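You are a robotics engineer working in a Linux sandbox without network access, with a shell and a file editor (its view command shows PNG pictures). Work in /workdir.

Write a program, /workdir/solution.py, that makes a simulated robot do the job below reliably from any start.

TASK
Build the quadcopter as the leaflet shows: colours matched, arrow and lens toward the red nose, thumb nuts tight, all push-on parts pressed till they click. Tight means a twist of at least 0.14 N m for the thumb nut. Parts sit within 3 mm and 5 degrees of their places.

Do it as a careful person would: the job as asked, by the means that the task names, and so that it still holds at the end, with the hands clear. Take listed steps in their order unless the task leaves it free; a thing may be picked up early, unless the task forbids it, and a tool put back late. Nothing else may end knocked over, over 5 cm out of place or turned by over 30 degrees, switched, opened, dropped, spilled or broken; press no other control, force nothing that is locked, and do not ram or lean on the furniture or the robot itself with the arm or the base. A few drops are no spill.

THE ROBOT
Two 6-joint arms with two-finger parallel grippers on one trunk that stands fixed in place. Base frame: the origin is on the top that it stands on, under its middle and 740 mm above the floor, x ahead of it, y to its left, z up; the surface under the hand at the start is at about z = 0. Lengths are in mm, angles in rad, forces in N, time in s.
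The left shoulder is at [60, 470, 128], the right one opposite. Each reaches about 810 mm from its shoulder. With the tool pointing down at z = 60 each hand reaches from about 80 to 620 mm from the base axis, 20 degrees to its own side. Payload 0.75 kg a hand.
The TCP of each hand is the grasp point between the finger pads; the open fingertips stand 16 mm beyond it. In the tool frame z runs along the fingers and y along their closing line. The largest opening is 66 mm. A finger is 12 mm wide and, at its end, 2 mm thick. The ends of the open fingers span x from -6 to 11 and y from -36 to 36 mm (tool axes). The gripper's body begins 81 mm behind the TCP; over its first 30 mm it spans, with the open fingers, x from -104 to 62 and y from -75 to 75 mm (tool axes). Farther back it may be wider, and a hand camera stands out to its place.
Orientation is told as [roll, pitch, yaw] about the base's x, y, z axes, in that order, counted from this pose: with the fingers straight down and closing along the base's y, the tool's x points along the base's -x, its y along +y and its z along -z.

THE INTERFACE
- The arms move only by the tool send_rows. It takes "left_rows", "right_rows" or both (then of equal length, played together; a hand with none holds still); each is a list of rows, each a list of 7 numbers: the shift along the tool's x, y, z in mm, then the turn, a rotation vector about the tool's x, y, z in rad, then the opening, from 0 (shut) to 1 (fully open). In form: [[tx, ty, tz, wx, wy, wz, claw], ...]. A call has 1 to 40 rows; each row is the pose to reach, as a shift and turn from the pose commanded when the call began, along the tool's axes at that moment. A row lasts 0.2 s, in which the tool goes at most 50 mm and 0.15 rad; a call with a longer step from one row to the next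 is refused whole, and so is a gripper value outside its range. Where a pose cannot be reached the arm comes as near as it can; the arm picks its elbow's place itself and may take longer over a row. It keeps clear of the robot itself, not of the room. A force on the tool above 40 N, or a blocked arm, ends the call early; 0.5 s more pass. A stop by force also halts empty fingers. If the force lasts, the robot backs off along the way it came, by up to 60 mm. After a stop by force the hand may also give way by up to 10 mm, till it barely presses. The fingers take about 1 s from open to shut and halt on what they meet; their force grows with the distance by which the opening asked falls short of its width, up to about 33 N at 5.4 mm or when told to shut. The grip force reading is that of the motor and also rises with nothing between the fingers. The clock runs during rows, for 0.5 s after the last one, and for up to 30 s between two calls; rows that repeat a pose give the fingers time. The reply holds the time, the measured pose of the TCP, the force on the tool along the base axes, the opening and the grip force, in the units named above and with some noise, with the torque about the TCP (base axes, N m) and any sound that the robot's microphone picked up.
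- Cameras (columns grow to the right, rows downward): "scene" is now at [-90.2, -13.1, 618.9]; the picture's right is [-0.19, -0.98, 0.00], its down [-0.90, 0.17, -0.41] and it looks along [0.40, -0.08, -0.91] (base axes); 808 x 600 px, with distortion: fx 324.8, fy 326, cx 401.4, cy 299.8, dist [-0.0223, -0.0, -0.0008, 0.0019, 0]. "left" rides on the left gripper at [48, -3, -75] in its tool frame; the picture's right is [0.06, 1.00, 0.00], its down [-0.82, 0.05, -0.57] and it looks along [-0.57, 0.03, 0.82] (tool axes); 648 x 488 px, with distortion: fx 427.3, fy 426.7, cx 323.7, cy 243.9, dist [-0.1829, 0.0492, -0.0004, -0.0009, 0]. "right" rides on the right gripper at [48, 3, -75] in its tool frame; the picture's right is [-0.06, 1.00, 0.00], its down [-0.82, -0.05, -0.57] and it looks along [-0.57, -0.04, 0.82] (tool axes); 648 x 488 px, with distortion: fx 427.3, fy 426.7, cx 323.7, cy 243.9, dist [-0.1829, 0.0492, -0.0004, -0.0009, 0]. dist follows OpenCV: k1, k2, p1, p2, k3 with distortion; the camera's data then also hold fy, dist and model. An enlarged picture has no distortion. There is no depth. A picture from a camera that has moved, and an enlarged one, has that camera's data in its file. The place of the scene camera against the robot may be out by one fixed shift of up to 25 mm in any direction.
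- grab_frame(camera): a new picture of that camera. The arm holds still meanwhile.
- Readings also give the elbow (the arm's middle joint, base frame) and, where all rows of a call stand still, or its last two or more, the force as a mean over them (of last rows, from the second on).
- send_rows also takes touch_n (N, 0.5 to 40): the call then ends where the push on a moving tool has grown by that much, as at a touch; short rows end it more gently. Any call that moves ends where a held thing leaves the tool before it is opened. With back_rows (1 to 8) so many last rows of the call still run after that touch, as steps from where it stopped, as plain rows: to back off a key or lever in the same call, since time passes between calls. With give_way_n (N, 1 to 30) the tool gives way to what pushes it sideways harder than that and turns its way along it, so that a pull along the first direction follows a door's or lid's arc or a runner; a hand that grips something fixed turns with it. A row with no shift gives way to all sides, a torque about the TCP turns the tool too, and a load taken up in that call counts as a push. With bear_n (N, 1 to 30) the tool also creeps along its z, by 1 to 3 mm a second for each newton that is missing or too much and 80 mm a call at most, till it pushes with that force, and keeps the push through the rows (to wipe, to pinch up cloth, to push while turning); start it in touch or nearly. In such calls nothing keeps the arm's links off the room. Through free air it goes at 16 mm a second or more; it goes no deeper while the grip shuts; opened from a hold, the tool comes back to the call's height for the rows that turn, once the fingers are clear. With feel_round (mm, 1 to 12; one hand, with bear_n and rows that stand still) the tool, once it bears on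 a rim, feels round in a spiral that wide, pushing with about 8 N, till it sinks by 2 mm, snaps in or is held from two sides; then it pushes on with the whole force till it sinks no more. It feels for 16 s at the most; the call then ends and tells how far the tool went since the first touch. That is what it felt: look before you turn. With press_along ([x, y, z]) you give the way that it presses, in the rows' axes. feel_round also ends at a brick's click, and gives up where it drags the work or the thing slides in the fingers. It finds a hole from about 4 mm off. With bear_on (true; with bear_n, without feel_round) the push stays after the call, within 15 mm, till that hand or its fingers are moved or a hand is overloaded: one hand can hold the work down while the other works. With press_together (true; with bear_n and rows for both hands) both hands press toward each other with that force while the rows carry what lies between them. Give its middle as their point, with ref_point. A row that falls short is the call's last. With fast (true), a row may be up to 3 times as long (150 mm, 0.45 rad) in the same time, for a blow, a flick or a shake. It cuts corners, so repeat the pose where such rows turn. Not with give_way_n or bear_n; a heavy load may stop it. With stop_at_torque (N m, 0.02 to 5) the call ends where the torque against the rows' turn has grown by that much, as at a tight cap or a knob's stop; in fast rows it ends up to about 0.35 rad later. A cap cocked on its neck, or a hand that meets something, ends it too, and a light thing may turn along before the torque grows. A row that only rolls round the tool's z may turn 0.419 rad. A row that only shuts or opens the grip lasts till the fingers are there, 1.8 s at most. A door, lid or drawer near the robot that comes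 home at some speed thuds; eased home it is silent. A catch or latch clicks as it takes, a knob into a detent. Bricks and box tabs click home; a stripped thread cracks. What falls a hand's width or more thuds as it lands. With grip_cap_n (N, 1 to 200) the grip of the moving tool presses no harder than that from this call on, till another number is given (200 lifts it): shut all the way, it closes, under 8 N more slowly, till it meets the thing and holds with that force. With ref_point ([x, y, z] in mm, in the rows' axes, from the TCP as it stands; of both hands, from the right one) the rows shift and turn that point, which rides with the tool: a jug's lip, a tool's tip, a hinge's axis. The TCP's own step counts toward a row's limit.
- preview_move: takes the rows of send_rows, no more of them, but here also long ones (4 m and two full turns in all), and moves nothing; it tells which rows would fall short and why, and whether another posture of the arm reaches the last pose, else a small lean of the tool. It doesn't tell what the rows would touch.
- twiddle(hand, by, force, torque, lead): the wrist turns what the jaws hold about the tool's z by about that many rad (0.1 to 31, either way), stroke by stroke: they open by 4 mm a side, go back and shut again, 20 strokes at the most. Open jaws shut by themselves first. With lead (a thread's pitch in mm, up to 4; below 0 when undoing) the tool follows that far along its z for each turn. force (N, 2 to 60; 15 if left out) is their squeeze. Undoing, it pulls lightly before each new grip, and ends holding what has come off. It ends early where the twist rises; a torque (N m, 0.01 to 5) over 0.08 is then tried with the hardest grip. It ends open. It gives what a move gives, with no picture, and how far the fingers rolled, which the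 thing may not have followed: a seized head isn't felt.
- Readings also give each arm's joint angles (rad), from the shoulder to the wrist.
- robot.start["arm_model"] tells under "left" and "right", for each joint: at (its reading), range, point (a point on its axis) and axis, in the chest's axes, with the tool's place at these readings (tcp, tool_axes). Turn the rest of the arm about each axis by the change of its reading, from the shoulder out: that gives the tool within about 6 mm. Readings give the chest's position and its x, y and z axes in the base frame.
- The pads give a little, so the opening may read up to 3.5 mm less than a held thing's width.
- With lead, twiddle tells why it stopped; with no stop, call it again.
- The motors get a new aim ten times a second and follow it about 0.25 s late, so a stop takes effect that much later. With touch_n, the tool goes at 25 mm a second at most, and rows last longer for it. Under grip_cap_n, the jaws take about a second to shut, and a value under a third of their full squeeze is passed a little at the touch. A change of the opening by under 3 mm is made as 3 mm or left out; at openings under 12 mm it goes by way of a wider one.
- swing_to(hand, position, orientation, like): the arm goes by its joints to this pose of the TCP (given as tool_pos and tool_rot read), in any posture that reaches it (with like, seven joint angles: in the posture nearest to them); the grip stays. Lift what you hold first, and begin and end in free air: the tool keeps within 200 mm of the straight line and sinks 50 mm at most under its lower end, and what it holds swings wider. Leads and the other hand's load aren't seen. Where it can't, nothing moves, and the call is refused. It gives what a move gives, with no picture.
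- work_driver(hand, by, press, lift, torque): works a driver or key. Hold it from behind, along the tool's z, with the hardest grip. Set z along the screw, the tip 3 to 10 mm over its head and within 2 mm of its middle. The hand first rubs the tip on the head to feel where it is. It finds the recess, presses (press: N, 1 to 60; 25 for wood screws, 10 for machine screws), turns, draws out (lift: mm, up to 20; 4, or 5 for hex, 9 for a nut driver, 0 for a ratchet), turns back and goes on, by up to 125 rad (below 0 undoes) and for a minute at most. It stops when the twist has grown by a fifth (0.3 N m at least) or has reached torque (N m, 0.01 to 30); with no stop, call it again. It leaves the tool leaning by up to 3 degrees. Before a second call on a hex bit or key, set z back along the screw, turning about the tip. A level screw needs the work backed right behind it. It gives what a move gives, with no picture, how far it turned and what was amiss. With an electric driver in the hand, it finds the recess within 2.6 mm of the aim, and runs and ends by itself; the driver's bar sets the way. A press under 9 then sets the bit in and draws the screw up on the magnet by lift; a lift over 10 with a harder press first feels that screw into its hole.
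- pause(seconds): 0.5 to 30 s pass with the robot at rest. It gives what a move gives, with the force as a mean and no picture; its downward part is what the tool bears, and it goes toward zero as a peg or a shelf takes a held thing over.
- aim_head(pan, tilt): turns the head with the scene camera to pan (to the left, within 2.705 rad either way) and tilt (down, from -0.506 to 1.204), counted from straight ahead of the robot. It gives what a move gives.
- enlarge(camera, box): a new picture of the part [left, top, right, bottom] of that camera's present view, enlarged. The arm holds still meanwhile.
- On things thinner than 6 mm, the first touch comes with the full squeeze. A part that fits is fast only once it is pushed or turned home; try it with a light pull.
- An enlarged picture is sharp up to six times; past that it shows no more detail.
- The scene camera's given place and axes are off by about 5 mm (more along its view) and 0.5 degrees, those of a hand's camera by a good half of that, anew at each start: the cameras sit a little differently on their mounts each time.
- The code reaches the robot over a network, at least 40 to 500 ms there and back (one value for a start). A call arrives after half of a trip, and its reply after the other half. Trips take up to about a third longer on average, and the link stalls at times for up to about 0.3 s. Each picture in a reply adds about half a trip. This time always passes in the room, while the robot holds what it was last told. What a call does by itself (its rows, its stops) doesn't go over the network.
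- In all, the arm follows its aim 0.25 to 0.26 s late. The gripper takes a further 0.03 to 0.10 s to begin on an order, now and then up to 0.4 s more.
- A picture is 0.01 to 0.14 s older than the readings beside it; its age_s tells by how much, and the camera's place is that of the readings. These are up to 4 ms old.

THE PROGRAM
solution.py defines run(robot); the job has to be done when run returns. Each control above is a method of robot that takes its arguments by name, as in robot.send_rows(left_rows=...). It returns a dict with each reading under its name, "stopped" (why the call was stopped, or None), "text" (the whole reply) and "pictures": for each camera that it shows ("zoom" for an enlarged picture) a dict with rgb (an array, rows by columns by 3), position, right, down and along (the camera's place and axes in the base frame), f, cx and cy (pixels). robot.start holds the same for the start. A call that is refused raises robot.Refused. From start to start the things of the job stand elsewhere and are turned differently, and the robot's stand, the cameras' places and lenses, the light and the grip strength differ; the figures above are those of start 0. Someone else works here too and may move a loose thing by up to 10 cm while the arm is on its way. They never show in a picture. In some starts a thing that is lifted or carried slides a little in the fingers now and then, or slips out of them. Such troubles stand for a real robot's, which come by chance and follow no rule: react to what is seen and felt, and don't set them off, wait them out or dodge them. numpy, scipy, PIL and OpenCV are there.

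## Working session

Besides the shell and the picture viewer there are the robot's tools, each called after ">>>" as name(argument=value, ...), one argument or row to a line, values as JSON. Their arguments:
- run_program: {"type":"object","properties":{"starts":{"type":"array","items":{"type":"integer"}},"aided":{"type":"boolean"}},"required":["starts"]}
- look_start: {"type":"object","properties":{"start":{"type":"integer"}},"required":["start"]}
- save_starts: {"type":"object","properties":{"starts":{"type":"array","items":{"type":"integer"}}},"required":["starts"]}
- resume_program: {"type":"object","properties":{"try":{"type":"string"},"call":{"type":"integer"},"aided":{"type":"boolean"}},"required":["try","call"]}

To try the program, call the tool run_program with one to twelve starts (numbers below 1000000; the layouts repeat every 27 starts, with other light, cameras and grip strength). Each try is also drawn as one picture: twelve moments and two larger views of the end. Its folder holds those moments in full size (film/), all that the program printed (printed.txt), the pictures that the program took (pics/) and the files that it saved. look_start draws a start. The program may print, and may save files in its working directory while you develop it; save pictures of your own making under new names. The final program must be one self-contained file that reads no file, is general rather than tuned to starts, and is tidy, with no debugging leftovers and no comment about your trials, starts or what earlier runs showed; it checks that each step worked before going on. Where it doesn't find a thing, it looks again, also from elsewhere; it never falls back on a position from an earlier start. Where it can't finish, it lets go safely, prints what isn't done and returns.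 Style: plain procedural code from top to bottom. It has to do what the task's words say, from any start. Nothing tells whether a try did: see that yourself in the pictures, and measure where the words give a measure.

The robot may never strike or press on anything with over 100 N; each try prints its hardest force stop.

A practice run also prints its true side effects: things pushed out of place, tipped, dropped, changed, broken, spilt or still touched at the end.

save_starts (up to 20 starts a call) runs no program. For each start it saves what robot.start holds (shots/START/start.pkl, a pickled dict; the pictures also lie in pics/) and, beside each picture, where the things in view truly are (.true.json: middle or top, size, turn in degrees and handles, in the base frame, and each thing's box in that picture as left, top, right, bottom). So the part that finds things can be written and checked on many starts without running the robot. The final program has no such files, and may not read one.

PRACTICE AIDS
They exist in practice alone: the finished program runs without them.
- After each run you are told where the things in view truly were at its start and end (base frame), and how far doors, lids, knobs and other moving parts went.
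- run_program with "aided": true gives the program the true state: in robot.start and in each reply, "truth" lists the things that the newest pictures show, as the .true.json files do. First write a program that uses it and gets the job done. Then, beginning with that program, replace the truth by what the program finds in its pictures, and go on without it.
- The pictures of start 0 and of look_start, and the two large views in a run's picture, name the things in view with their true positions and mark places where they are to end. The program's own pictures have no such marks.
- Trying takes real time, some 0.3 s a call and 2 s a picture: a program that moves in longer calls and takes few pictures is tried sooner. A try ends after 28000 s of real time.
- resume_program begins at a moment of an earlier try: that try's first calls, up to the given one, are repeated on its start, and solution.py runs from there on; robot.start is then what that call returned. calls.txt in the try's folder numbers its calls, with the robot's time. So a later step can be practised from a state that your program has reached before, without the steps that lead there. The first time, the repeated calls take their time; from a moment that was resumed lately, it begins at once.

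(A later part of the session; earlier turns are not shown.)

```bash
cd /workdir/dev; cat i_move.py j_plan.py
```

```text
# ---------------------------------------------------------------- moving

FULL_OPENING, TRAVEL_HEIGHT = 66.0, 150.0
JOINT_STIFFNESS = np.array([43.0, 265.0, 227.0, 10.4, 37.0, 10.4])
TIP = np.array([3.5, 0.0, 16.0])


class Setback(Exception):
    """A step did not go as it should."""


def play(hand, joints):
    """By how much each joint trails its command: the middle and half the width of its friction band."""
    load = weight_levers(hand, joints)[1]
    return np.array([0, 10 - 5 * load, 2, 0, -5, 0]) / 1000, np.array([1.6, 4 + 1.65 * abs(load), 6, 3, 3.5, 1.6]) / 1000


def trailing(hand, joints, aims):
    """What the joints will read after these commands."""
    for aim in aims:
        wanted = joints_for(hand, aim)
        middle, half = play(hand, wanted)
        joints = np.clip(joints, wanted - middle - half, wanted - middle + half)
    return joints


def take_reply(w, hand, reply, reset):
    """Keeps a reply; reset tells that the robot has set its command to where the hand is."""
    w["reply"] = reply
    w["snaps"] += "snap" in reply["text"]
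    if reset:
        joints = joint_reading(w, hand)
        w["aim"][hand] = links(hand, joints + play(hand, joints)[0])[6]
    return reply


def send(w, hand, aims, opening=None, free=True, **options):
    """Sends the commanded poses as rows and tells whether they all ran; free: nothing should be in the way."""
    if opening is not None:
        w["claw"][hand] = float(np.clip(opening / FULL_OPENING, 0, 1))
    expected, back = trailing(hand, joint_reading(w, hand), aims), inv(w["aim"][hand])
    rows = [[*(back @ aim)[:3, 3].tolist(), *turn_of(back @ aim).tolist(), w["claw"][hand]] for aim in aims]
    reply = w["robot"].send_rows(**{hand + "_rows": rows}, **options)
    cut = bool(reply["stopped"]) or "out of reach" in reply["text"]
    w["aim"][hand] = aims[-1]
    take_reply(w, hand, reply, cut)
    if free and not cut:
        off = joint_reading(w, hand) - expected
        trust = 0.9 if norm(gap(inv(back), aims[-1])[:3]) > 20 else 0.5 / max(1, norm(jacobian(hand, expected)[:3] @ off) / 2.5)
        w["aim"][hand] = links(hand, joints_for(hand, aims[-1]) + trust * off)[6]
    dbg_reply(w, hand, reply, expected)  #D
    if w["held"][hand] and w["claw"][hand] == 0 and ("left the tool" in reply["text"] or reply[hand + "_opening"] < 3):
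        raise Setback(f"the {name_of(w['held'][hand])} slipped out of the fingers")
    return not cut


def set_jaws(w, hand, opening, **options):
    return send(w, hand, [w["aim"][hand]] * 2, opening, free=False, **options)


def leg(hand, start, end, straight):
    """Poses after start up to end, a row's step apart: along a straight line, or else joint by joint."""
    first, last, step = joints_for(hand, start), joints_for(hand, end), gap(start, end)
    for count in range(1, 200):
        poses = [nudged(start, step * t) if straight else links(hand, first + (last - first) * t)[6]
                 for t in np.linspace(0, 1, count + 1)]
        steps = np.array([gap(a, b) for a, b in zip(poses, poses[1:])])
        if norm(steps[:, :3], axis=1).max() < 42 and norm(steps[:, 3:], axis=1).max() < 0.13:
            break
    return poses[1:]


def follow(w, hand, aims, opening=None):
    for first in range(0, len(aims), 20):
        batch = aims[first:first + 20]
        if not send(w, hand, batch + batch[-1:], opening):
            raise Setback(f"the {hand} arm's move was cut short")


def aim_to_reach(w, hand, goal, joints):
    """The command that brings the joints from these readings to the tool's goal."""
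    wanted = joints_for(hand, reading_for(w, hand, goal))
    middle, half = play(hand, wanted)
    return links(hand, wanted + middle + half * np.clip((wanted - joints) / 0.002, -1, 1))[6]


def move_to(w, hand, goal, opening=None):
    """A short straight move to a true pose of the tool."""
    follow(w, hand, leg(hand, w["aim"][hand], aim_to_reach(w, hand, goal, joint_reading(w, hand)), True), opening)


def shifts_to(w, hand, point, places, twist=(0, 0, 0)):
    """Commands that turn the tool by twist and take its point through the places, friction allowed for."""
    aim, joints, aims = nudged(w["aim"][hand], np.r_[0, 0, 0, twist]), joint_reading(w, hand), []
    for place in places:
        tool, slopes = true_tool(w, hand, joints), jacobian(hand, joints)
        wanted = joints_for(hand, aim)
        middle, half = play(hand, wanted)
        to_joints, to_point = inv(jacobian(hand, wanted))[:, :3], (lever(tool[:3, :3] @ point) @ slopes)[:3]
        way, step = place - apply(tool, point), np.zeros(3)
        for _ in range(150):
            lag = wanted + to_joints @ step - middle - joints
            step += 0.3 * (way - to_point @ (lag - np.clip(lag, -half, half)))
        aim = shift(step * min(1, 45 / max(norm(step), 1e-6))) @ aim
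        joints = trailing(hand, joints, [aim])
        aims.append(aim)
    return aims


def step_to(w, hand, point, place, free=True, twist=(0, 0, 0)):
    """One small step of the tool's point toward a place; gives what is left of the way."""
    if not send(w, hand, shifts_to(w, hand, point, [place], twist) * 2, free=free):
        raise Setback(f"the {hand} hand met something")
    return place - apply(true_tool(w, hand), point)


def steer(w, hand, point, goal, tolerance, stride=4.0):
    """Brings the tool to the goal in strides, and then its point sideways to within the tolerance."""
    start, place = apply(true_tool(w, hand), point), apply(goal, point)
    count, held_up = int(np.ceil(norm(place - start) / stride + 0.01)), 0
    for k in range(1, count + 8):
        twist = gap(true_tool(w, hand), goal)[3:]
        twist *= min(1, 0.06 / max(norm(twist), 1e-6)) * (norm(twist) > 0.007 and k <= count + 2)
        share = np.minimum(k / count * np.array([1.5, 1.5, 1]), 1)
        miss = step_to(w, hand, point, start + (place - start) * share, twist=twist)
        held_up = held_up + 1 if miss[2] < -2.2 else 0
        if held_up > 2 or miss[2] < -7:
            raise Setback(f"the {hand} hand is held up")
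        if k >= count and norm(miss * (1, 1, 0.4)) < tolerance * (1 + 0.1 * (k - count)):
            break
    return miss


def sink(w, hand, point, way, stride=2.0):
    """Moves the tool's point by way without correcting, so that what it meets can guide it."""
    start = apply(true_tool(w, hand), point)
    shares = np.linspace(0, 1, int(np.clip(norm(way) / stride, 1, 30)) + 2)[1:]
    aims = shifts_to(w, hand, point, start + shares[:, None] * way)
    return send(w, hand, aims + aims[-1:], free=False)


def pressing(w, hand, point, force):
    """The command under which the tool, held up at its point where it is, presses down with this force."""
    joints = joint_reading(w, hand)
    levers = -(lever(tool_reading(w, hand)[:3, :3] @ point) @ jacobian(hand, joints))[2] / 1000
    middle, half = play(hand, joints)
    return links(hand, joints + middle + levers * force / JOINT_STIFFNESS + half * np.clip(levers * force, -1, 1))[6]


def press(w, hand, point, force):
    """Goes over gently to pressing straight down with the force; none lets go of the push."""
    start, step = w["aim"][hand], gap(w["aim"][hand], pressing(w, hand, point, force))
    aims = [nudged(start, step * share) for share in np.linspace(0, 1, int(norm(step[:3]) / 4) + 3)[1:]]
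    return send(w, hand, aims + aims[-1:] * 2, free=False)


def wrist_of(hand, tool):
    return tool[:3, 3] - WRIST_TO_TCP * tool[:3, 2] - SHOULDER[hand]


def within_reach(hand, tool, span=596.0):
    """The tool drawn toward the shoulder as far as the arm's length demands."""
    wrist = wrist_of(hand, tool)
    excess = norm(wrist[:2]) - np.sqrt(span ** 2 - wrist[2] ** 2)
    return shift(-max(excess, 0) * unit(wrist * (1, 1, 0))) @ tool


def lifted(hand, tool):
    return within_reach(hand, shift(0, 0, max(TRAVEL_HEIGHT - tool[2, 3], 0)) @ tool)


def in_the_clear(hand, tool):
    """The nearest pose where the hand can swing and roll clear of the pole, the leaflet and its own base."""
    x, y, _ = wrist_of(hand, tool)
    waist, reach = np.arctan2(y, x), np.hypot(x, y)
    around = shift(SHOULDER[hand])
    return (around @ turn(0, 0, np.clip(waist, -1.2, 1.2)) @ shift(np.clip(reach, 240, 420) - reach)
            @ turn(0, 0, -waist) @ inv(around) @ tool)


def travel(w, hand, goal, opening=None):
    """Takes the tool up, across and down to a true pose."""
    start, end = w["aim"][hand], reading_for(w, hand, goal)
    stops = [start, lifted(hand, start), lifted(hand, end)]
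    if norm(gap(start, end) * (1, 1, 0, 200, 200, 200)) > 90:
        stops[2:2] = [in_the_clear(hand, stop) for stop in stops[1:]]
    aims = [aim for k, (a, b) in enumerate(zip(stops, stops[1:])) if norm(a - b) > 0.01 for aim in leg(hand, a, b, k == 0)]
    last = aim_to_reach(w, hand, goal, joints_for(hand, stops[-1]))
    follow(w, hand, aims + leg(hand, stops[-1], last, True), opening)


def station(hand, inward, reach, height, tilt=0.0, roll=0.0):
    """A pose by the waist's turn toward the middle, the distance from the shoulder and the lean outward."""
    side = 1 if hand == "right" else -1
    return (shift(*SHOULDER[hand][:2]) @ turn(0, 0, side * inward) @ shift(reach, 0, height) @ turn(0, -tilt, 0)
            @ FINGERS_DOWN @ turn(0, 0, -side * roll))


def bend_elbow(w, hand):
    """Draws in an arm that is stretched so far that rows could fold its elbow the wrong way."""
    if w["reply"][hand + "_joint angles"][3] < 0.45:
        goal = station(hand, 0.6, 330, 260)
        waist, shoulder, elbow, _, wrist, _ = joints_for(hand, goal).tolist()
        take_reply(w, hand, w["robot"].swing_to(hand=hand, position=goal[:3, 3].tolist(), orientation=[0.0, 0.0, waist],
                                                like=[-waist, shoulder, 0.0, elbow, 0.0, wrist, 0.0]), True)
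        say('swung', w["reply"][hand + "_joint angles"])  #D


def park(w, hand):
    goal = station(hand, 0, 280, 260)
    if tool_reading(w, hand)[2, 3] > 230 and norm(tool_reading(w, hand)[:3, 3] - goal[:3, 3]) > 50:
        follow(w, hand, leg(hand, w["aim"][hand], goal, False))
    elif norm(tool_reading(w, hand)[:3, 3] - goal[:3, 3]) > 50:
        travel(w, hand, goal)


def make_room_for(w, hand):
    park(w, HANDS[1 - HANDS.index(hand)])


# ---------------------------------------------------------------- planning

CELL, CORNER_OF_MAP, MAP_SIZE = 2.0, np.array([-160.0, -840.0]), (840, 500)
LEAFLET_GRID = np.stack(np.meshgrid(np.arange(400, 700, 6.0), np.arange(-360, 361, 6.0), 0.0), -1)[:, :, 0]
LEAFLET_HEIGHT, LEAFLET_LEAN = 270.0, 0.42
POLE = (20.0, 0.0)
# per kind: where the fingertips go (x, z), the width between them, and the turns of the hand that will do
ROUND = np.arange(12) * PI / 6
GRIPS = dict(body=(0, 2, 59.6, (0, PI)), arm=(17.8, 1.5, 18.1, (0, PI)), deck=(4, 4.8, 35.7, (0, PI)),
             nut=(0, 5, 19.6, ROUND), controller=(0, 6.5, 30, ROUND[::3]), canopy=(0, 5, 42, ROUND[::3]),
             battery=(0, 13, 30, (0, PI)), camera=(0, 8, 20, (0, PI)), antenna=(0, 37, 13.7, ROUND),
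             propeller=(0, 3, 14.9, (0, PI, 0.35, -0.35, PI + 0.35, PI - 0.35)))


def note_free_mat(w, shot):
    """Marks the mat that a picture shows at the back of the table; the leaflet stands on the rest."""
    seen = apply(inv(shot["camera"]), LEAFLET_GRID)
    rays = np.clip(seen[..., :2] / np.maximum(seen[..., 2:], 1), -1.3, 1.3)
    pixels = (to_pixels(shot["pics"][0], rays) / 2).astype(np.float32)
    w["free"] |= cv2.remap(shot["mat"].astype(np.uint8), pixels, None, cv2.INTER_NEAREST)


def cells(points):
    return np.clip(np.round((points[..., :2] - CORNER_OF_MAP) / CELL), 0, np.array(MAP_SIZE[::-1]) - 1).astype(np.int32)


def height_maps(w, *but):
    """The heights of all that stands on the table, widened by a small, a middling and a large margin."""
    heights = np.zeros(MAP_SIZE, np.float32)
    shapes = [apply(part["pose"], s["points"]) for part in lying(w, *but) for s in part["solids"]]
    shapes += [drum(56, 0, 30, *POLE), drum(34, 0, 900, *POLE)]
    shapes += [drum(r, 0, z, *SHOULDER[hand][:2]) for hand in HANDS for r, z in ((104, 25), (70, 200))]
    for points in sorted(shapes, key=lambda points: points[:, 2].max()):
        cv2.fillConvexPoly(heights, cv2.convexHull(cells(points)), float(points[:, 2].max()))
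    covered = 1 - cv2.morphologyEx(w["free"], cv2.MORPH_OPEN, np.ones((3, 3)))
    covered = cv2.morphologyEx(covered, cv2.MORPH_OPEN, np.ones((25, 9)))
    covered *= covered[:, [36]]
    col, row = cells(LEAFLET_GRID).transpose(2, 0, 1)
    leaflet = np.zeros_like(heights)
    leaflet[row, col] = np.minimum(np.cumsum(covered, 1) * 6 / LEAFLET_LEAN, LEAFLET_HEIGHT) * covered
    heights = np.maximum(heights, cv2.dilate(leaflet, np.ones((11, 11))))
    return np.array([cv2.dilate(heights, cv2.getStructuringElement(cv2.MORPH_ELLIPSE, (n, n))) for n in (3, 7, 15)])


def hand_points(opening):
    """Points on the fingers, the rail, the camera block and the wrist, in the tool's frame."""
    grid = np.mgrid[0:1:4j, 0:1:2j, 0:1:12j].reshape(3, -1).T
    low, high = np.array([(-1, 0, 16), (9.5, 2, 16)]), np.array([(-28, 0, -60), (24, 50, -60)])
    across = np.c_[grid[:, :2], np.zeros(len(grid))]
    tip, root = (ends[0] + across * (ends[1] - ends[0]) for ends in (low, high))
    finger = tip + (root - tip) * grid[:, 2:] ** 1.5 + (0, opening / 2, 0)
    boxes = [np.mgrid[x0:x1:6j, -y:y:7j, z0:z1:2j].reshape(3, -1).T
             for x0, x1, y, z0, z1 in ((-34, 34, 78, -62, -110), (-104, -34, 26, -70, -120), (34, 62, 24, -70, -100),
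                                       (-35, 35, 35, -160, -230))]
    return np.vstack([finger, finger * (1, -1, 1), *boxes])


def strain(hand, tool):
    """What a pose costs the arm: nothing in the middle of its range, infinitely much beyond it."""
    wrist, joints = wrist_of(hand, tool), joints_for(hand, tool)
    room = np.minimum(joints - JOINT_LOW, JOINT_HIGH - joints)
    if norm(wrist) > 594 or room.min() < 0.12 or joints[4] < 0.3 or abs(joints[3]) > 2 or norm(wrist[:2]) < 150:
        return np.inf
    return (max(norm(wrist) - 520, 0) / 50) ** 2 + (max(215 - norm(wrist[:2]), 0) / 30) ** 2 + max(0.4 - room.min(), 0) * 4


def crowding(maps, points):
    """What it costs that the points come near other things."""
    col, row = cells(points).T
    return np.inf if points[:, 2].min() < 0.4 else (maps[:, row, col] > points[:, 2]).any(1) @ (30, 3, 0.7)


def is_upright(pose):
    return pose[2, 2] > 0.9


def holds(part, pose, loose):
    """The ways to take a part: (cost, the tool's pose in the part's frame); loose ones do for carrying only."""
    x, z, width, yaws = GRIPS[part["kind"]]
    found = []
    if not is_upright(pose):
        for lean in (-0.92, -0.79, -0.66):
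            for yaw in (0, PI):
                found.append((abs(lean + 0.79), shift(x, 0, 41) @ turn(0, lean, 0) @ turn(0, 0, yaw) @ FINGERS_DOWN @ shift(2 * UP - TIP)))
        return found
    for yaw in yaws:
        for lean in (0, 0.17, -0.17, 0.35, -0.35) if loose or part["kind"] != "nut" else (0,):
            for cant in (0, 0.14, -0.14) if loose else (0,):
                rise = 5 * abs(lean) + (width / 2 + 8) * abs(cant)
                height = max(z, 1.5 + rise) if loose else z + rise
                cost = 12 * lean ** 2 + 2 * abs(lean) + 25 * abs(cant) + (part["kind"] == "propeller") * abs(np.sin(yaw))
                found.append((cost, shift(x, 0, height) @ turn(0, 0, yaw) @ turn(cant, lean, 0) @ FINGERS_DOWN @ shift(-TIP)))
    return found


def clear_opening(part):
    return min(GRIPS[part["kind"]][2] + 13, FULL_OPENING)


def pose_cost(maps, hand, tool, points):
    cost = strain(hand, tool)
    return cost + crowding(maps, apply(tool, points)) if cost < np.inf else cost


def takings(maps, part, pose, loose):
    """The feasible ways to take a part at this pose: (cost, hand, hold), the cheapest first."""
    points, ways = hand_points(clear_opening(part)), []
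    for cost, hold in holds(part, pose, loose):
        for hand in HANDS:
            tried = sum(hand == other and norm(gap(hold, failed)[3:]) < 0.1 for other, failed in part["failed"])
            ways.append((cost + 2 * tried + pose_cost(maps, hand, pose @ hold, points), hand, hold))
    return sorted((way for way in ways if way[0] < np.inf), key=lambda way: way[0])


def carryings(maps, part, ways, goals):
    """Each of these takings with each goal that it can bring the part to: (cost, hand, hold, goal)."""
    points = hand_points(GRIPS[part["kind"]][2] + 5)
    plans = [(cost + pose_cost(maps, hand, goal @ hold, points), hand, hold, goal) for cost, hand, hold in ways for goal in goals]
    return sorted((plan for plan in plans if plan[0] < np.inf), key=lambda plan: plan[0])


def direct_plans(maps, part, pose, goals):
    """The ways to bring a part from this pose straight to one of its seats."""
    return carryings(maps, part, takings(maps, part, pose, False)[:16], goals) if is_upright(pose) else []


def least_cost(maps, part, goals):
    """What it costs at best to put the part on its seat, if it could be held in any way."""
    plans = carryings(maps, part, [(cost, hand, hold) for cost, hold in holds(part, np.eye(4), False) for hand in HANDS], goals[:4])
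    return plans[0][0] if plans else np.inf


def seats(kind, corner):
    """The poses in the body's frame that a part of this kind may end in."""
    if kind in TRAYS:
        seat = shift(TRAYS[kind], 0, DECK_TOP)
    elif kind == "deck":
        seat = shift(0, 0, DECK_TOP - 4)
    else:
        x, z = dict(arm=(0, 8), nut=(0, DECK_TOP), propeller=(MOTOR_REACH, 36.2))[kind]
        seat = CORNERS[corner] @ shift(STUD_CIRCLE + x, 0, z)
    yaws = dict(nut=ROUND, antenna=ROUND, propeller=ROUND, canopy=ROUND[::3], battery=(0, PI)).get(kind, (0,))
    return [seat @ turn(0, 0, yaw) for yaw in yaws]


def stretch(hand, places):
    """A rough cost of working at these places."""
    reach = norm(np.asarray(places)[..., :2] - SHOULDER[hand][:2], axis=-1)
    return (np.maximum(reach - 470, 0) / 60) ** 2 + (np.maximum(250 - reach, 0) / 40) ** 2


def footprint(site, points):
    """How far the points on the table lie outside the finished drone at this site."""
    x, y = np.abs(apply(inv(site), points)[..., :2]).T
    along = np.clip((x + y) / 2, 0, 78)
    return np.minimum(np.hypot(x - along, y - along) - 14, np.hypot(np.maximum(x - 72, 0), y) - 26)


def on_site(site, part):
    return footprint(site, apply(part["pose"], np.vstack([s["points"][::3] for s in part["solids"]]))).min() < 20


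def site_cost(site):
    """How awkward the drone is to work on there."""
    motors = np.array([apply(site @ corner, (STUD_CIRCLE + MOTOR_REACH, 0, 0)) for corner in CORNERS])
    studs = np.array([apply(site @ corner, (STUD_CIRCLE, 0, 0)) for corner in CORNERS])
    places = np.vstack([motors, studs, apply(site, [(x, 0, 0) for x in set(TRAYS.values())])])
    near_pole = np.maximum(np.repeat([135, 170, 135], 4) - norm(places[:, :2] - POLE, axis=1), 0) / 15
    either = np.minimum(*(stretch(hand, places) for hand in HANDS))
    return (near_pole ** 2).sum() + either.sum() + 0.25 * sum(stretch(hand, places).sum() for hand in HANDS)


def choose_site(w):
    """The place to build the drone: in reach of both hands and with little to clear away."""
    sites = [w["body"]["pose"]] + [shift(x, y) @ turn(0, 0, yaw) for x in range(190, 261, 14) for y in range(-45, 46, 15)
                                   for yaw in np.arange(24) * PI / 12]
    costs = np.array([site_cost(site) for site in sites]) - 1.5 * (np.arange(len(sites)) == 0)
    return sites[min(np.argsort(costs)[:200],
                     key=lambda k: costs[k] + 1.2 * sum(on_site(sites[k], part) for part in lying(w, w["body"])))]


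def free_spots(w, maps, part, start, hands, goal):
    """A few roomy spots on the table from which the part can go on to its goal."""
    spots = np.mgrid[110:470:20, -480:481:20, 0:1].reshape(3, -1).T.astype(float)
    col, row = cells(spots).T
    room = cv2.distanceTransform((maps[0] == 0).astype(np.uint8), cv2.DIST_L2, 3)[row, col] * CELL
    room = np.minimum(room, footprint(w["site"], spots) - 8) - min(part["radius"], 60)
    cost = (np.min([stretch(hand, spots) for hand in hands], 0) + np.maximum(45 - room, 0) ** 2 / 300
            + np.min([stretch(hand, spots) + stretch(hand, goal[:3, 3]) for hand in HANDS], 0)
            + norm(spots - start, axis=1) / 600 + np.where(room < 10, np.inf, 0))
    chosen = []
    while len(chosen) < 4 and cost.min() < np.inf:
        chosen.append(spots[cost.argmin()])
        cost[norm(spots - chosen[-1], axis=1) < 50] = np.inf
    return chosen


def layings(part, spot):
    """The part standing upright on the spot, turned various ways."""
    rest = part["upright"] if part["kind"] != "antenna" else np.eye(4)
    return [shift(spot) @ turn(0, 0, yaw) @ rest for yaw in np.arange(8) * PI / 4]


def relay_plans(w, maps, part, goals):
    """The ways to lay a part down upright elsewhere, with what the rest of its way would cost added."""
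    ways, plans = takings(maps, part, part["pose"], True)[:10], []
    for spot in free_spots(w, maps, part, part["pose"][:3, 3], {hand for _, hand, _ in ways}, goals[0]) if ways else []:
        for pose in layings(part, spot):
            first = carryings(maps, part, ways, [pose])
            second = direct_plans(maps, part, pose, goals) if first else []
            if first:
                plans.append((first[0][0] + (second[0][0] if second else 40), *first[0][1:]))
    return sorted(plans, key=lambda plan: plan[0])
```

```bash
cd /workdir/dev; cat k_act.py
```

```text
# ---------------------------------------------------------------- looking for parts

# waist's turn toward the middle, distance from the shoulder, lean outward
LOOKOUTS = [(-0.26, 420, 0.61), (0.44, 420, 0.61), (1.08, 430, 0.61), (1.36, 270, 0.61), (0.61, 260, 0.52), (-0.17, 260, 0.52)]


def lose(part, where):
    """Takes a part off the map, to be looked for from there outward."""
    part.update(place="table", pose=None, merit=0.0, last=where)


def find_drone(w, shot):
    """Looks for the partly built drone around its last place."""
    body = w["body"]
    merit, pose, information = best_match(w, shot, body, all_turns(body, body["last"], body["upright"]), 140)
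    if merit > 0.14:
        put_on_map(w, body, pose)
        learn(w, shot, body, pose, information)


def look_out(w, hand, goal):
    make_room_for(w, hand)
    if tool_reading(w, hand)[2, 3] < 230:
        park(w, hand)
    follow(w, hand, leg(hand, w["aim"][hand], goal, False), FULL_OPENING)
    shot = take_shot(w, hand)
    if w["body"].get("built") and w["body"]["pose"] is None:
        find_drone(w, shot)
    if not w["body"].get("built") or w["body"]["pose"] is not None:
        take_stock(w, shot)
    dbg_pic(shot, 'lookout', [(p["solids"], p["pose"]) for p in lying(w)])  #D
    return shot


def lookouts(w):
    return [(hand, station(hand, inward, reach, 330, tilt, 2.9)) for hand in HANDS for inward, reach, tilt in LOOKOUTS
            if not w["held"][hand]]


def survey(w):
    """Maps the whole table."""
    for hand in HANDS:
        bend_elbow(w, hand)
    for hand, goal in lookouts(w):
        note_free_mat(w, look_out(w, hand, goal))
    w["surveyed"] = True
    say('missing', [name_of(p) for p in w["parts"] if p["pose"] is None]); checkpoint(w, 'survey')  #D


def search(w, part):
    """Looks for a part that is not on the map, first near its last place."""
    near = part.get("last", np.array([250.0, 0, 0]))
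    for hand, goal in sorted(lookouts(w), key=lambda lookout: norm(lookout[1][:2, 3] - near[:2])):
        look_out(w, hand, nudged(goal, np.r_[np.random.uniform(-25, 25, 2), 0, 0, 0, 0]))
        if part["pose"] is not None:
            return
    raise Setback(f"the {name_of(part)} is nowhere to be seen")


def look_at(w, hand, part):
    return take_shot(w, hand, middle_of(part), part["radius"] + 14)


def confirm(w, shot, part):
    """Makes sure from nearby that a part lies as the map has it; else corrects the map and gives up the move."""
    where = middle_of(part)
    if part.get("built") or part["pose"][2, 3] > part["rest"][2, 3] + 3:
        merit, pose = 1.0, part["pose"]
    else:
        merit, pose, information = best_match(w, shot, part, all_turns(part, where, part["rest"]), 25)
    if merit > 0.15:
        pose = nearest_look(part, pose) if is_upright(pose) else pose
        if norm(apply(pose, part["middle"]) - where) > 14 or abs(wrapped(yaw_of(pose @ inv(part["pose"])))) > 0.3:
            put_on_map(w, part, pose, part["rest"])
            learn(w, shot, part, pose, information)
            raise Setback(f"the {name_of(part)} lies otherwise than it did")
        doubt(w, part, [3, 3, 0, 0, 0, 0.05])
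        if observe(w, shot, part, 15):
            return
    lose(part, where)
    if part is not w["body"]:
        take_stock(w, shot)
    raise Setback(f"the {name_of(part)} is not where it was")


# ---------------------------------------------------------------- handling

def squared(part, grip):
    """The grip as the flat fingers allow it: the gripped faces parallel to them and midway between them."""
    x, z = GRIPS[part["kind"]][:2]
    across = grip[:3, :3] @ part["across"]
    pinch = apply(grip, (x, 0, z))
    return shift(pinch * (1, 0, 1)) @ turn(np.cross(across, (0, 1, 0))) @ shift(-pinch) @ grip


def fit_grip(w, shot, part):
    """Measures how the held part sits in the fingers, also if it has slid or tipped there."""
    others, results = in_the_way(w, shot, part, shot["tool"]), []
    spread = [4, 0.3, 4, 0.005, 0.12, 0.08 if part["kind"] == "propeller" else 0.005]
    for slide, tip in [(0, 0)] + [(slide, tip) for slide in (0, 5, 10) for tip in (0, 0.2, -0.2, 0.5, -0.5)][1:]:
        pose = shot["tool"] @ shift(TIP) @ turn(0, tip, 0) @ shift(slide * UP - TIP) @ squared(part, part["grip"])
        found = fit(shot["pics"][:1], shot["camera"], part["solids"], pose, spread, others, (20, 10, 5), shot["tool"])[0]
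        found, quality, count, _ = fit(shot["pics"], shot["camera"], part["solids"], found, spread, others, (8, 4), shot["tool"], pose)
        results.append((quality * min(1, count / 20), inv(shot["tool"]) @ found))
        if results[0][0] > 0.45:
            break
    quality, grip = max(results, key=lambda result: result[0])
    say('grip', name_of(part), 'q', quality, len(results), 'change', deg(gap(part["grip"], grip)), 'open', w["reply"][shot["hand"] + "_opening"])  #D
    if quality < 0.3:
        dump(w, shot, 'badgrip')  #D
        raise Setback(f"the {name_of(part)} is not made out in the fingers")
    part["grip"] = grip


def gripping(w, hand, kind):
    return -4.5 < w["reply"][hand + "_opening"] - GRIPS[kind][2] < 2.5


def pick(w, hand, part, hold):
    """Takes a part and lifts it."""
    make_room_for(w, hand)
    part["failed"].append((hand, hold))
    travel(w, hand, within_reach(hand, part["pose"] @ hold @ shift(0, 0, -75)), FULL_OPENING)
    shot = look_at(w, hand, part)
    dbg_pic(shot, 'look1', [(part["solids"], part["pose"])])  #D
    confirm(w, shot, part)
    for other in lying(w, part):
        if norm(middle_of(other) - middle_of(part)) < 130 and in_view(shot, middle_of(other)):
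            observe(w, shot, other, 0 if other is w["body"] else 10)
    clear = 8 + min(16 - apply(inv(hold), part["solids"][0]["points"])[:, 2].min(), 22) if is_upright(part["pose"]) else 22
    move_to(w, hand, part["pose"] @ hold @ shift(0, 0, -clear - 14), clear_opening(part))
    move_to(w, hand, part["pose"] @ hold @ shift(0, 0, -clear))
    shot = look_at(w, hand, part)
    dbg_pic(shot, 'look2', [(part["solids"], part["pose"])])  #D
    if not observe(w, shot, part):
        raise Setback(f"the {name_of(part)} is not where it was")
    steer(w, hand, TIP, part["pose"] @ hold, 0.9, 5)
    set_jaws(w, hand, 0)
    say('closed', w["reply"][hand + "_opening"], w["reply"][hand + "_grasp_force"], deg(gap(true_tool(w, hand), part["pose"] @ hold)))  #D
    if not gripping(w, hand, part["kind"]):
        raise Setback(f"the fingers missed the {name_of(part)}")
    tool = true_tool(w, hand)
    part["across"] = unit(hold[:3, 1] * (1, 1, 0))
    part["grip"] = squared(part, inv(tool) @ part["pose"])
    part.update(pose=None, place="hand")
    w["held"][hand] = part
    move_to(w, hand, within_reach(hand, shift(0, 0, 45) @ tool))
    shot = take_shot(w, hand, apply(true_tool(w, hand) @ part["grip"], part["middle"]), part["radius"] + 8)
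    dbg_pic(shot, 'held', [(part["solids"], shot["tool"] @ part["grip"])])  #D
    fit_grip(w, shot, part)


def let_go(w, hand, rise):
    """Opens the fingers a little and draws them back."""
    w["held"][hand] = None
    if w["claw"][hand] == 0:
        set_jaws(w, hand, w["reply"][hand + "_opening"] + 8)
    tool = true_tool(w, hand)
    sink(w, hand, TIP, -25 * tool[:3, 2], 5)
    move_to(w, hand, within_reach(hand, tool @ shift(0, 0, -rise)))


def set_down(w, hand, part, goal):
    """Lays the held part on the table and looks how it has come to lie."""
    travel(w, hand, within_reach(hand, shift(0, 0, 35) @ goal @ inv(part["grip"])))
    fit_grip(w, take_shot(w, hand), part)
    tool = goal @ inv(part["grip"])
    move_to(w, hand, shift(0, 0, 12) @ tool)
    point = apply(part["grip"], part["middle"])
    steer(w, hand, point, shift(0, 0, 4) @ tool, 3, 8)
    sink(w, hand, point, -7 * UP)
    part.update(place="table", failed=[])
    put_on_map(w, part, true_tool(w, hand) @ part["grip"], shift(-goal[:3, 3] * (1, 1, 0)) @ goal, (5, 5, 0.15, 0.003, 0.003, 0.1))
    let_go(w, hand, 80 if part.get("built") else 55)
    shot = look_at(w, hand, part)
    dbg_pic(shot, 'down', [(part["solids"], part["pose"])])  #D
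    confirm(w, shot, part)


def carry(w, part, plans):
    """Lays a part elsewhere on the table by the best of the plans."""
    if not plans:
        raise Setback(f"no way is found to move the {name_of(part)}")
    _, hand, hold, goal = plans[0]
    say('===== carry', name_of(part), round(plans[0][0], 1), hand, middle_of(part), goal[:2, 3])  #D
    pick(w, hand, part, hold)
    set_down(w, hand, part, goal)
```

```bash
cd /workdir/dev; cat l_fit.py l_nut.py
```

```text
# ---------------------------------------------------------------- fitting parts to the drone

# per kind: how far above its seat it first meets the drone, and below what height it has gone on
ENTRY = dict(arm=(20.8, 2.2), deck=(11.8, 2.2), nut=(7.8, 5.3), controller=(4.5, 3.2), canopy=(5, 3.6), battery=(10, 5),
             camera=(4.5, 3.2), antenna=(8.4, 5.5), propeller=(8, 4.5))
DRONE_HEIGHT = 68.0
BESIDE = [(0, 0), (0, 0), (1, 1), (-1, -1), (1, -1), (-1, 1)]


def fitted(w, *but):
    return [part for part in w["parts"] if part["place"] == "drone" and not any(part is other for other in but)]


def on_seat(w, kind, corner):
    return next((part for part in fitted(w) if (part["kind"], part["corner"]) == (kind, corner)), None)


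def base_of(w, part):
    """The part that carries this one's seat, if that is not the body."""
    if part["kind"] == "propeller":
        return on_seat(w, "arm", part["corner"])
    return on_seat(w, "deck", None) if part["kind"] in TRAYS else None


def rebuild_drone(w):
    """Makes the body's model that of the drone as far as it is built."""
    solids = [solid(apply(part["seat"], s["points"]), s["colour"]) for part in fitted(w) for s in part["solids"]]
    w["body"].update(bulk(w["body"]["bare"] + solids), built=bool(solids))


def fit_on_drone(w, shot, part, spread, reaches=(8, 4)):
    """Measures where a part sits on the drone; gives that and the fit's quality."""
    body = w["body"]
    others = [(body["bare"], body["pose"]), *((other["solids"], body["pose"] @ other["seat"]) for other in fitted(w, part)),
              *in_the_way(w, shot, body, body["pose"])]
    pose = body["pose"] @ part["seat"]
    found = fit(shot["pics"][:1], shot["camera"], part["solids"], pose, spread, others, reaches)[0]
    found, quality, count, _ = fit(shot["pics"], shot["camera"], part["solids"], found, spread, others, (6, 4), prior=pose)
    return inv(body["pose"]) @ found, quality * min(1, count / 20)


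def settle(w, part, seat):
    """Notes where a part sits within the play of its holes."""
    off = inv(part["ideal"]) @ seat
    slack = 0.8 if part["kind"] in ("arm", "deck") else 1.5
    part["seat"] = part["ideal"] @ shift(np.clip(off[:3, 3], -slack, slack) * (1, 1, 0)) @ turn(0, 0, yaw_of(off))
    rebuild_drone(w)


def watch_drone(w, shot):
    """Finds the drone near its place on the map, or else takes it off the map."""
    body = w["body"]
    if observe(w, shot, body):
        return
    dump(w, shot, 'nodrone')  #D
    pivot = shift(shot["tool"][:3, 3])
    turned = [pivot @ turn(0, 0, yaw) @ inv(pivot) @ body["pose"] for yaw in np.arange(-4, 5) * 0.12]
    put_on_map(w, body, best_match(w, shot, body, turned, 25)[1], spread=(3, 3, 0.15, 0.003, 0.003, 0.03))
    if observe(w, shot, body):
        return
    lose(body, middle_of(body))
    raise Setback("the drone is not where it was")


def target_of(w, part, base_seat=None):
    """Where the part has to go, given how the part that carries it sits."""
    base = base_of(w, part)
    if base is None:
        return w["body"]["pose"] @ part["ideal"]
    return w["body"]["pose"] @ (base["seat"] if base_seat is None else base_seat) @ inv(base["ideal"]) @ part["ideal"]


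def sight_seat(w, hand, part, close=True):
    """Looks at the held part and its seat in one picture; gives the seat's pose."""
    between = (target_of(w, part)[:3, 3] + apply(true_tool(w, hand) @ part["grip"], part["middle"])) / 2
    shot = take_shot(w, hand, between if close else None, part["radius"] + 22)
    fit_grip(w, shot, part)
    before = inv(shot["camera"]) @ target_of(w, part)  #D
    watch_drone(w, shot)
    base, seat = base_of(w, part), None
    if base is not None:
        seat, quality = fit_on_drone(w, shot, base, [0.6, 0.6, 0.3, 0.004, 0.004, 0.02], (6, 3))
        say('base', quality, deg(gap(base["seat"], seat)))  #D
        seat = seat if quality > 0.25 else base["seat"]
        settle(w, base, seat)
    say('seat moved', deg(gap(shot["camera"] @ before, target_of(w, part, seat))))  #D
    dbg_pic(shot, 'seat', [(w["body"]["solids"], w["body"]["pose"]), (part["solids"], shot["tool"] @ part["grip"])])  #D
    return target_of(w, part, seat)


def vantage(w, hand, part, target):
    """A pose above and near the seat from which the camera sees enough of the drone past the held part."""
    body, pic, tool, choices = w["body"], w["lens"][hand], target @ inv(part["grip"]), []
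    rise = max(DRONE_HEIGHT + 14 - target[2, 3], 30)
    for x, y in np.mgrid[-70:71:35, -70:71:35].reshape(2, -1).T:
        pose = within_reach(hand, shift(x, y, rise) @ tool, 585)
        view = inv(pose @ w["mount"][hand])
        hiding = [(fingers(GRIPS[part["kind"]][2]), view @ pose), (part["solids"], view @ pose @ part["grip"])]
        rim = outline(pic, body["solids"], view @ body["pose"], hiding, 12)
        slopes = edge_slopes(view, body["pose"], rim["points"], rim["normals"], pic["f"])[2]
        cov = inv(slopes.T @ slopes + np.diag(1 / np.square([5, 5, 5, 0.01, 0.01, 0.1])))
        across = lever(target[:3, 3] - body["pose"][:3, 3])[:2]
        near_pole = norm(apply(pose, hand_points(40))[:, :2] - POLE, axis=1).min() < 55
        choices.append((np.sqrt(np.trace(across @ cov @ across.T)) + 0.002 * np.hypot(x, y)
                        + 0.3 * min(strain(hand, pose), 20) + 5 * near_pole, pose))
    return min(choices, key=lambda choice: choice[0])[1]


def line_up(w, hand, part):
    """Brings the held part to just over its seat; gives the seat's pose."""
    mouth = ENTRY[part["kind"]][0]
    over = vantage(w, hand, part, target_of(w, part))
    travel(w, hand, over)
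    target = sight_seat(w, hand, part, close=False)
    tool = target @ inv(part["grip"])
    if norm(wrist_of(hand, tool)) > 599 or -tool[2, 2] < np.cos(0.12 if part["kind"] == "nut" else 0.55):
        raise Setback(f"the {name_of(part)} cannot reach its seat as it is held")
    move_to(w, hand, within_reach(hand, shift(0, 0, over[2, 3] - tool[2, 3]) @ tool))
    move_to(w, hand, shift(0, 0, mouth + 11) @ tool)
    target = sight_seat(w, hand, part)
    steer(w, hand, part["grip"][:3, 3], shift(0, 0, mouth + 2.5) @ target @ inv(part["grip"]), 0.7, 3)
    say('at mouth', deg(gap(shift(0, 0, mouth + 2.5) @ target, true_tool(w, hand) @ part["grip"])))  #D
    return target


def height_over(w, hand, part, place):
    return (true_tool(w, hand) @ part["grip"])[2, 3] - place[2]


def circle(w, hand, point):
    """Circles lightly on the rim that holds the tool's point up, so that the part can drop in."""
    centre = apply(true_tool(w, hand), point) - 1.2 * UP
    places = [centre + radius * np.array([np.cos(a), np.sin(a), 0]) for radius in (2, 3, 4) for a in np.arange(6) * PI / 3]
    send(w, hand, shifts_to(w, hand, point, places + [centre] * 2), free=False)
    doubt(w, w["body"], [2, 2, 0, 0, 0, 0.03])


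def lower(w, hand, part, place):
    """Lowers the part toward the place till it is held up; gives its height over the place."""
    point, (mouth, enough), circled = part["grip"][:3, 3], ENTRY[part["kind"]], False
    height = wanted = height_over(w, hand, part, place)
    while wanted > -3:
        wanted -= 1.7 if wanted < 6 or wanted > mouth - 4 else 3.5
        step_to(w, hand, point, place + wanted * UP, free=wanted > mouth + 0.5)
        height = height_over(w, hand, part, place)
        say('   lower', wanted, apply(true_tool(w, hand), point) - place)  #D
        if height - wanted > 2.6:
            press(w, hand, point, 4)
            before, height = height, height_over(w, hand, part, place)
            say('   nudge', apply(true_tool(w, hand), point) - place)  #D
            if before - height < 0.8:
                if circled or height < enough:
                    break
                circle(w, hand, point)
                say('   CIRCLE', apply(true_tool(w, hand), point) - place)  #D
                place, circled = np.r_[apply(true_tool(w, hand), point)[:2], place[2]], True
            wanted = height_over(w, hand, part, place)
    return height


def slide_on(w, hand, part, target):
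    """Lowers the part onto its seat; where it is held up, it lifts it, looks again and tries beside."""
    mouth, enough = ENTRY[part["kind"]]
    for x, y in BESIDE:
        height = lower(w, hand, part, apply(target, (x, y, 0)))
        say('ATTEMPT', name_of(part), (x, y), 'height', height)  #D
        if height < enough:
            return
        sink(w, hand, part["grip"][:3, 3], 4 * UP)
        doubt(w, w["body"], [1.5, 1.5, 0, 0, 0, 0.02])
        target = sight_seat(w, hand, part)
        steer(w, hand, part["grip"][:3, 3], target @ shift(0, 0, min(height, mouth) + 2.5) @ inv(part["grip"]), 0.8, 3)
    raise Setback(f"the {name_of(part)} does not go onto its seat")


def push_home(w, hand, point, forces, give):
    """Presses harder and harder till a snap is heard or the hand has sunk by give mm; tells whether it snapped."""
    snaps, start = w["snaps"], apply(true_tool(w, hand), point)[2]
    for force in forces:
        ran = press(w, hand, point, force)
        say('   pressed', force, apply(true_tool(w, hand), point)[2] - start, w["reply"][hand + "_wrist_force"])  #D
        if not ran or w["snaps"] > snaps or apply(true_tool(w, hand), point)[2] < start - give:
            break
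    press(w, hand, point, 0)
    return w["snaps"] > snaps


def check_seat(w, hand, part):
    """Looks whether a part sits on its seat; if it doesn't, it counts as loose again."""
    body = w["body"]
    doubt(w, body, [1.5, 1.5, 0, 0, 0, 0.02])
    shot = take_shot(w, hand, apply(body["pose"] @ part["seat"], part["middle"]), part["radius"] + 14)
    dbg_pic(shot, 'check', [(body["solids"], body["pose"])])  #D
    watch_drone(w, shot)
    yaw = 0.3 if part["kind"] == "propeller" else 0.05
    seat, quality = fit_on_drone(w, shot, part, [1, 1, 3, 0.05, 0.05, yaw], (14, 6))
    off = gap(part["seat"], seat)
    say('CHECK', name_of(part), part["fast"], 'q', quality, 'off seat', deg(off))  #D
    if part["fast"] or quality > 0.3 and norm(off[:3]) < 3 and norm(off[3:5]) < 0.07:
        settle(w, part, fit_on_drone(w, shot, part, [0.4, 0.4, 0.1, 0.002, 0.002, yaw / 2])[0])
        return
    dump(w, shot, 'unseated')  #D
    lose(part, apply(body["pose"] @ seat, part["middle"]))
    rebuild_drone(w)
    if quality > 0.3:
        put_on_map(w, part, body["pose"] @ seat, spread=(2, 2, 2, 0.05, 0.05, 0.05))
        part["pose"] = body["pose"] @ seat
    raise Setback(f"the {name_of(part)} does not sit right")


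def hover_over(w, part, height, opening, yaws):
    """Brings an empty hand over a part on the drone, with its fingertips at this height over the part's foot."""
    maps, points = height_maps(w), hand_points(opening)
    tools = [w["body"]["pose"] @ part["seat"] @ shift(0, 0, height) @ turn(0, 0, yaw) @ FINGERS_DOWN @ shift(-TIP) for yaw in yaws]
    cost, hand, tool = min(((pose_cost(maps, hand, tool, points), hand, tool) for hand in HANDS for tool in tools),
                           key=lambda way: way[0])
    if cost == np.inf:
        raise Setback(f"the {name_of(part)} on the drone is out of reach")
    make_room_for(w, hand)
    hold = inv(w["body"]["pose"]) @ tool
    travel(w, hand, shift(0, 0, 50) @ tool, FULL_OPENING)
    check_seat(w, hand, part)
    move_to(w, hand, shift(0, 0, 12) @ w["body"]["pose"] @ hold, opening)
    steer(w, hand, TIP, w["body"]["pose"] @ hold, 0.7, 4)
    return hand


def press_from_above(w, part):
    """Presses a part home with the fingertips on its top."""
    top = max(s["points"][:, 2].max() for s in part["solids"])
    hand = hover_over(w, part, top + 2.5, 5, ROUND)
    sink(w, hand, TIP, -4.5 * UP, 1.5)
    part["fast"] = push_home(w, hand, TIP, (6, 12, 17, 22, 26, 30), 6)
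    let_go(w, hand, 45)
    check_seat(w, hand, part)
    if not part["fast"]:
        raise Setback(f"the {name_of(part)} does not click")


# ---------------------------------------------------------------- turning the nuts

ROLL_END, NUT_OPENING = 2.85, 32.0


def roll(w, hand, angle, rate=0.4, **options):
    """Rolls the hand about the middle of its fingertips."""
    start, count = w["aim"][hand], int(abs(angle) / rate) + 1
    aims = [start @ shift(TIP) @ turn(0, 0, angle * k / count) @ shift(-TIP) for k in range(1, count + 1)]
    return send(w, hand, aims + aims[-1:] * 2, free=False, **options)


def grip_nut_anew(w, hand, nut):
    """With the open fingers over the nut: rolls back and takes it, with the fingers beside the battery tray's wall."""
    body = w["body"]
    across, now = yaw_of(inv(body["pose"]) @ true_tool(w, hand) @ FINGERS_DOWN), joint_reading(w, hand)[5]
    angles = np.linspace(-ROLL_END, PI - ROLL_END, 60) - now
    roll(w, hand, angles[(np.abs(np.cos(across - angles)) < 0.2) | (nut["seat"][0, 3] > 0)][0],
         opening=NUT_OPENING)
    doubt(w, body, [2, 2, 0, 0, 0, 0.05])
    shot = take_shot(w, hand)
    y = yaw_of(body["pose"])  #D
    dbg_pic(shot, 'nut', [(body['solids'], body['pose'])])  #D
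    watch_drone(w, shot)
    seat, quality = fit_on_drone(w, shot, nut, [0.6, 0.6, 1, 0.003, 0.003, 0.01])
    say('drone turned', np.degrees(yaw_of(body['pose']) - y), 'nut', quality, seat[:3, 3] - nut["ideal"][:3, 3])  #D
    if quality < 0.25:
        check_seat(w, hand, nut)
    nut["seat"][2, 3] = np.clip(seat[2, 3], DECK_TOP, DECK_TOP + 4)
    rebuild_drone(w)
    tips = apply(body["pose"], (*seat[:2, 3], DECK_TOP + 8))
    steer(w, hand, TIP, shift(tips) @ turn(0, 0, yaw_of(true_tool(w, hand) @ FINGERS_DOWN)) @ FINGERS_DOWN @ shift(-TIP), 0.9, 6)
    set_jaws(w, hand, 0)


def twist_on(w, hand):
    """The twist that the hand puts on the nut, from the torque reading and from how far the wrist trails."""
    lag = wrapped(joints_for(hand, w["aim"][hand])[5] - joint_reading(w, hand)[5])
    say('      twist', w["reply"][hand + "_ft_torque"][2], JOINT_STIFFNESS[5] * lag, 'j6', joint_reading(w, hand)[5], 'tip z', apply(true_tool(w, hand), TIP)[2] - DECK_TOP)  #D
    return (w["reply"][hand + "_ft_torque"][2] + JOINT_STIFFNESS[5] * lag) / 2


def stroke(w, hand):
    """One stroke on the nut while pressing the drone to the mat; gives the twist if the nut came up tight."""
    twists, brisk = [], True
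    while joint_reading(w, hand)[5] < ROLL_END - 0.1 and gripping(w, hand, "nut"):
        left = ROLL_END - joint_reading(w, hand)[5]
        if brisk:
            press(w, hand, TIP, 7)
            if not roll(w, hand, left, 0.25, stop_at_torque=0.14):
                press(w, hand, TIP, 9)
            twist_on(w, hand)  #D
            twists, brisk = [], False
            continue
        roll(w, hand, min(0.1, left))
        twists.append(twist_on(w, hand))
        if len(twists) > 1 and (min(twists[-2:]) > 0.27 or len(twists) > 11 or twists[-1] < max(twists) - 0.13):
            roll(w, hand, -twists[-1] / JOINT_STIFFNESS[5])
            return np.mean(sorted(twists)[-3:]) if min(twists[-2:]) < 0.27 else min(twists[-2:])
        brisk = len(twists) > 1 and max(twists) < 0.13
    return 0.0


def screw_down(w, hand, nut):
    """Runs the nut in the fingers down its stud till it is tight."""
    for count in range(24):
        twist = stroke(w, hand)
        say('STROKE', count, 'twist', twist)  #D
        press(w, hand, TIP, 0)
        set_jaws(w, hand, 25)
        if twist > 0.21:
            doubt(w, w["body"], [3, 3, 0, 0, 0, 0.08])
            nut.update(fast=True, seat=nut["ideal"].copy())
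            rebuild_drone(w)
            return
        sink(w, hand, TIP, 13 * UP, 5)
        grip_nut_anew(w, hand, nut)
    raise Setback("a nut does not get tight")
```

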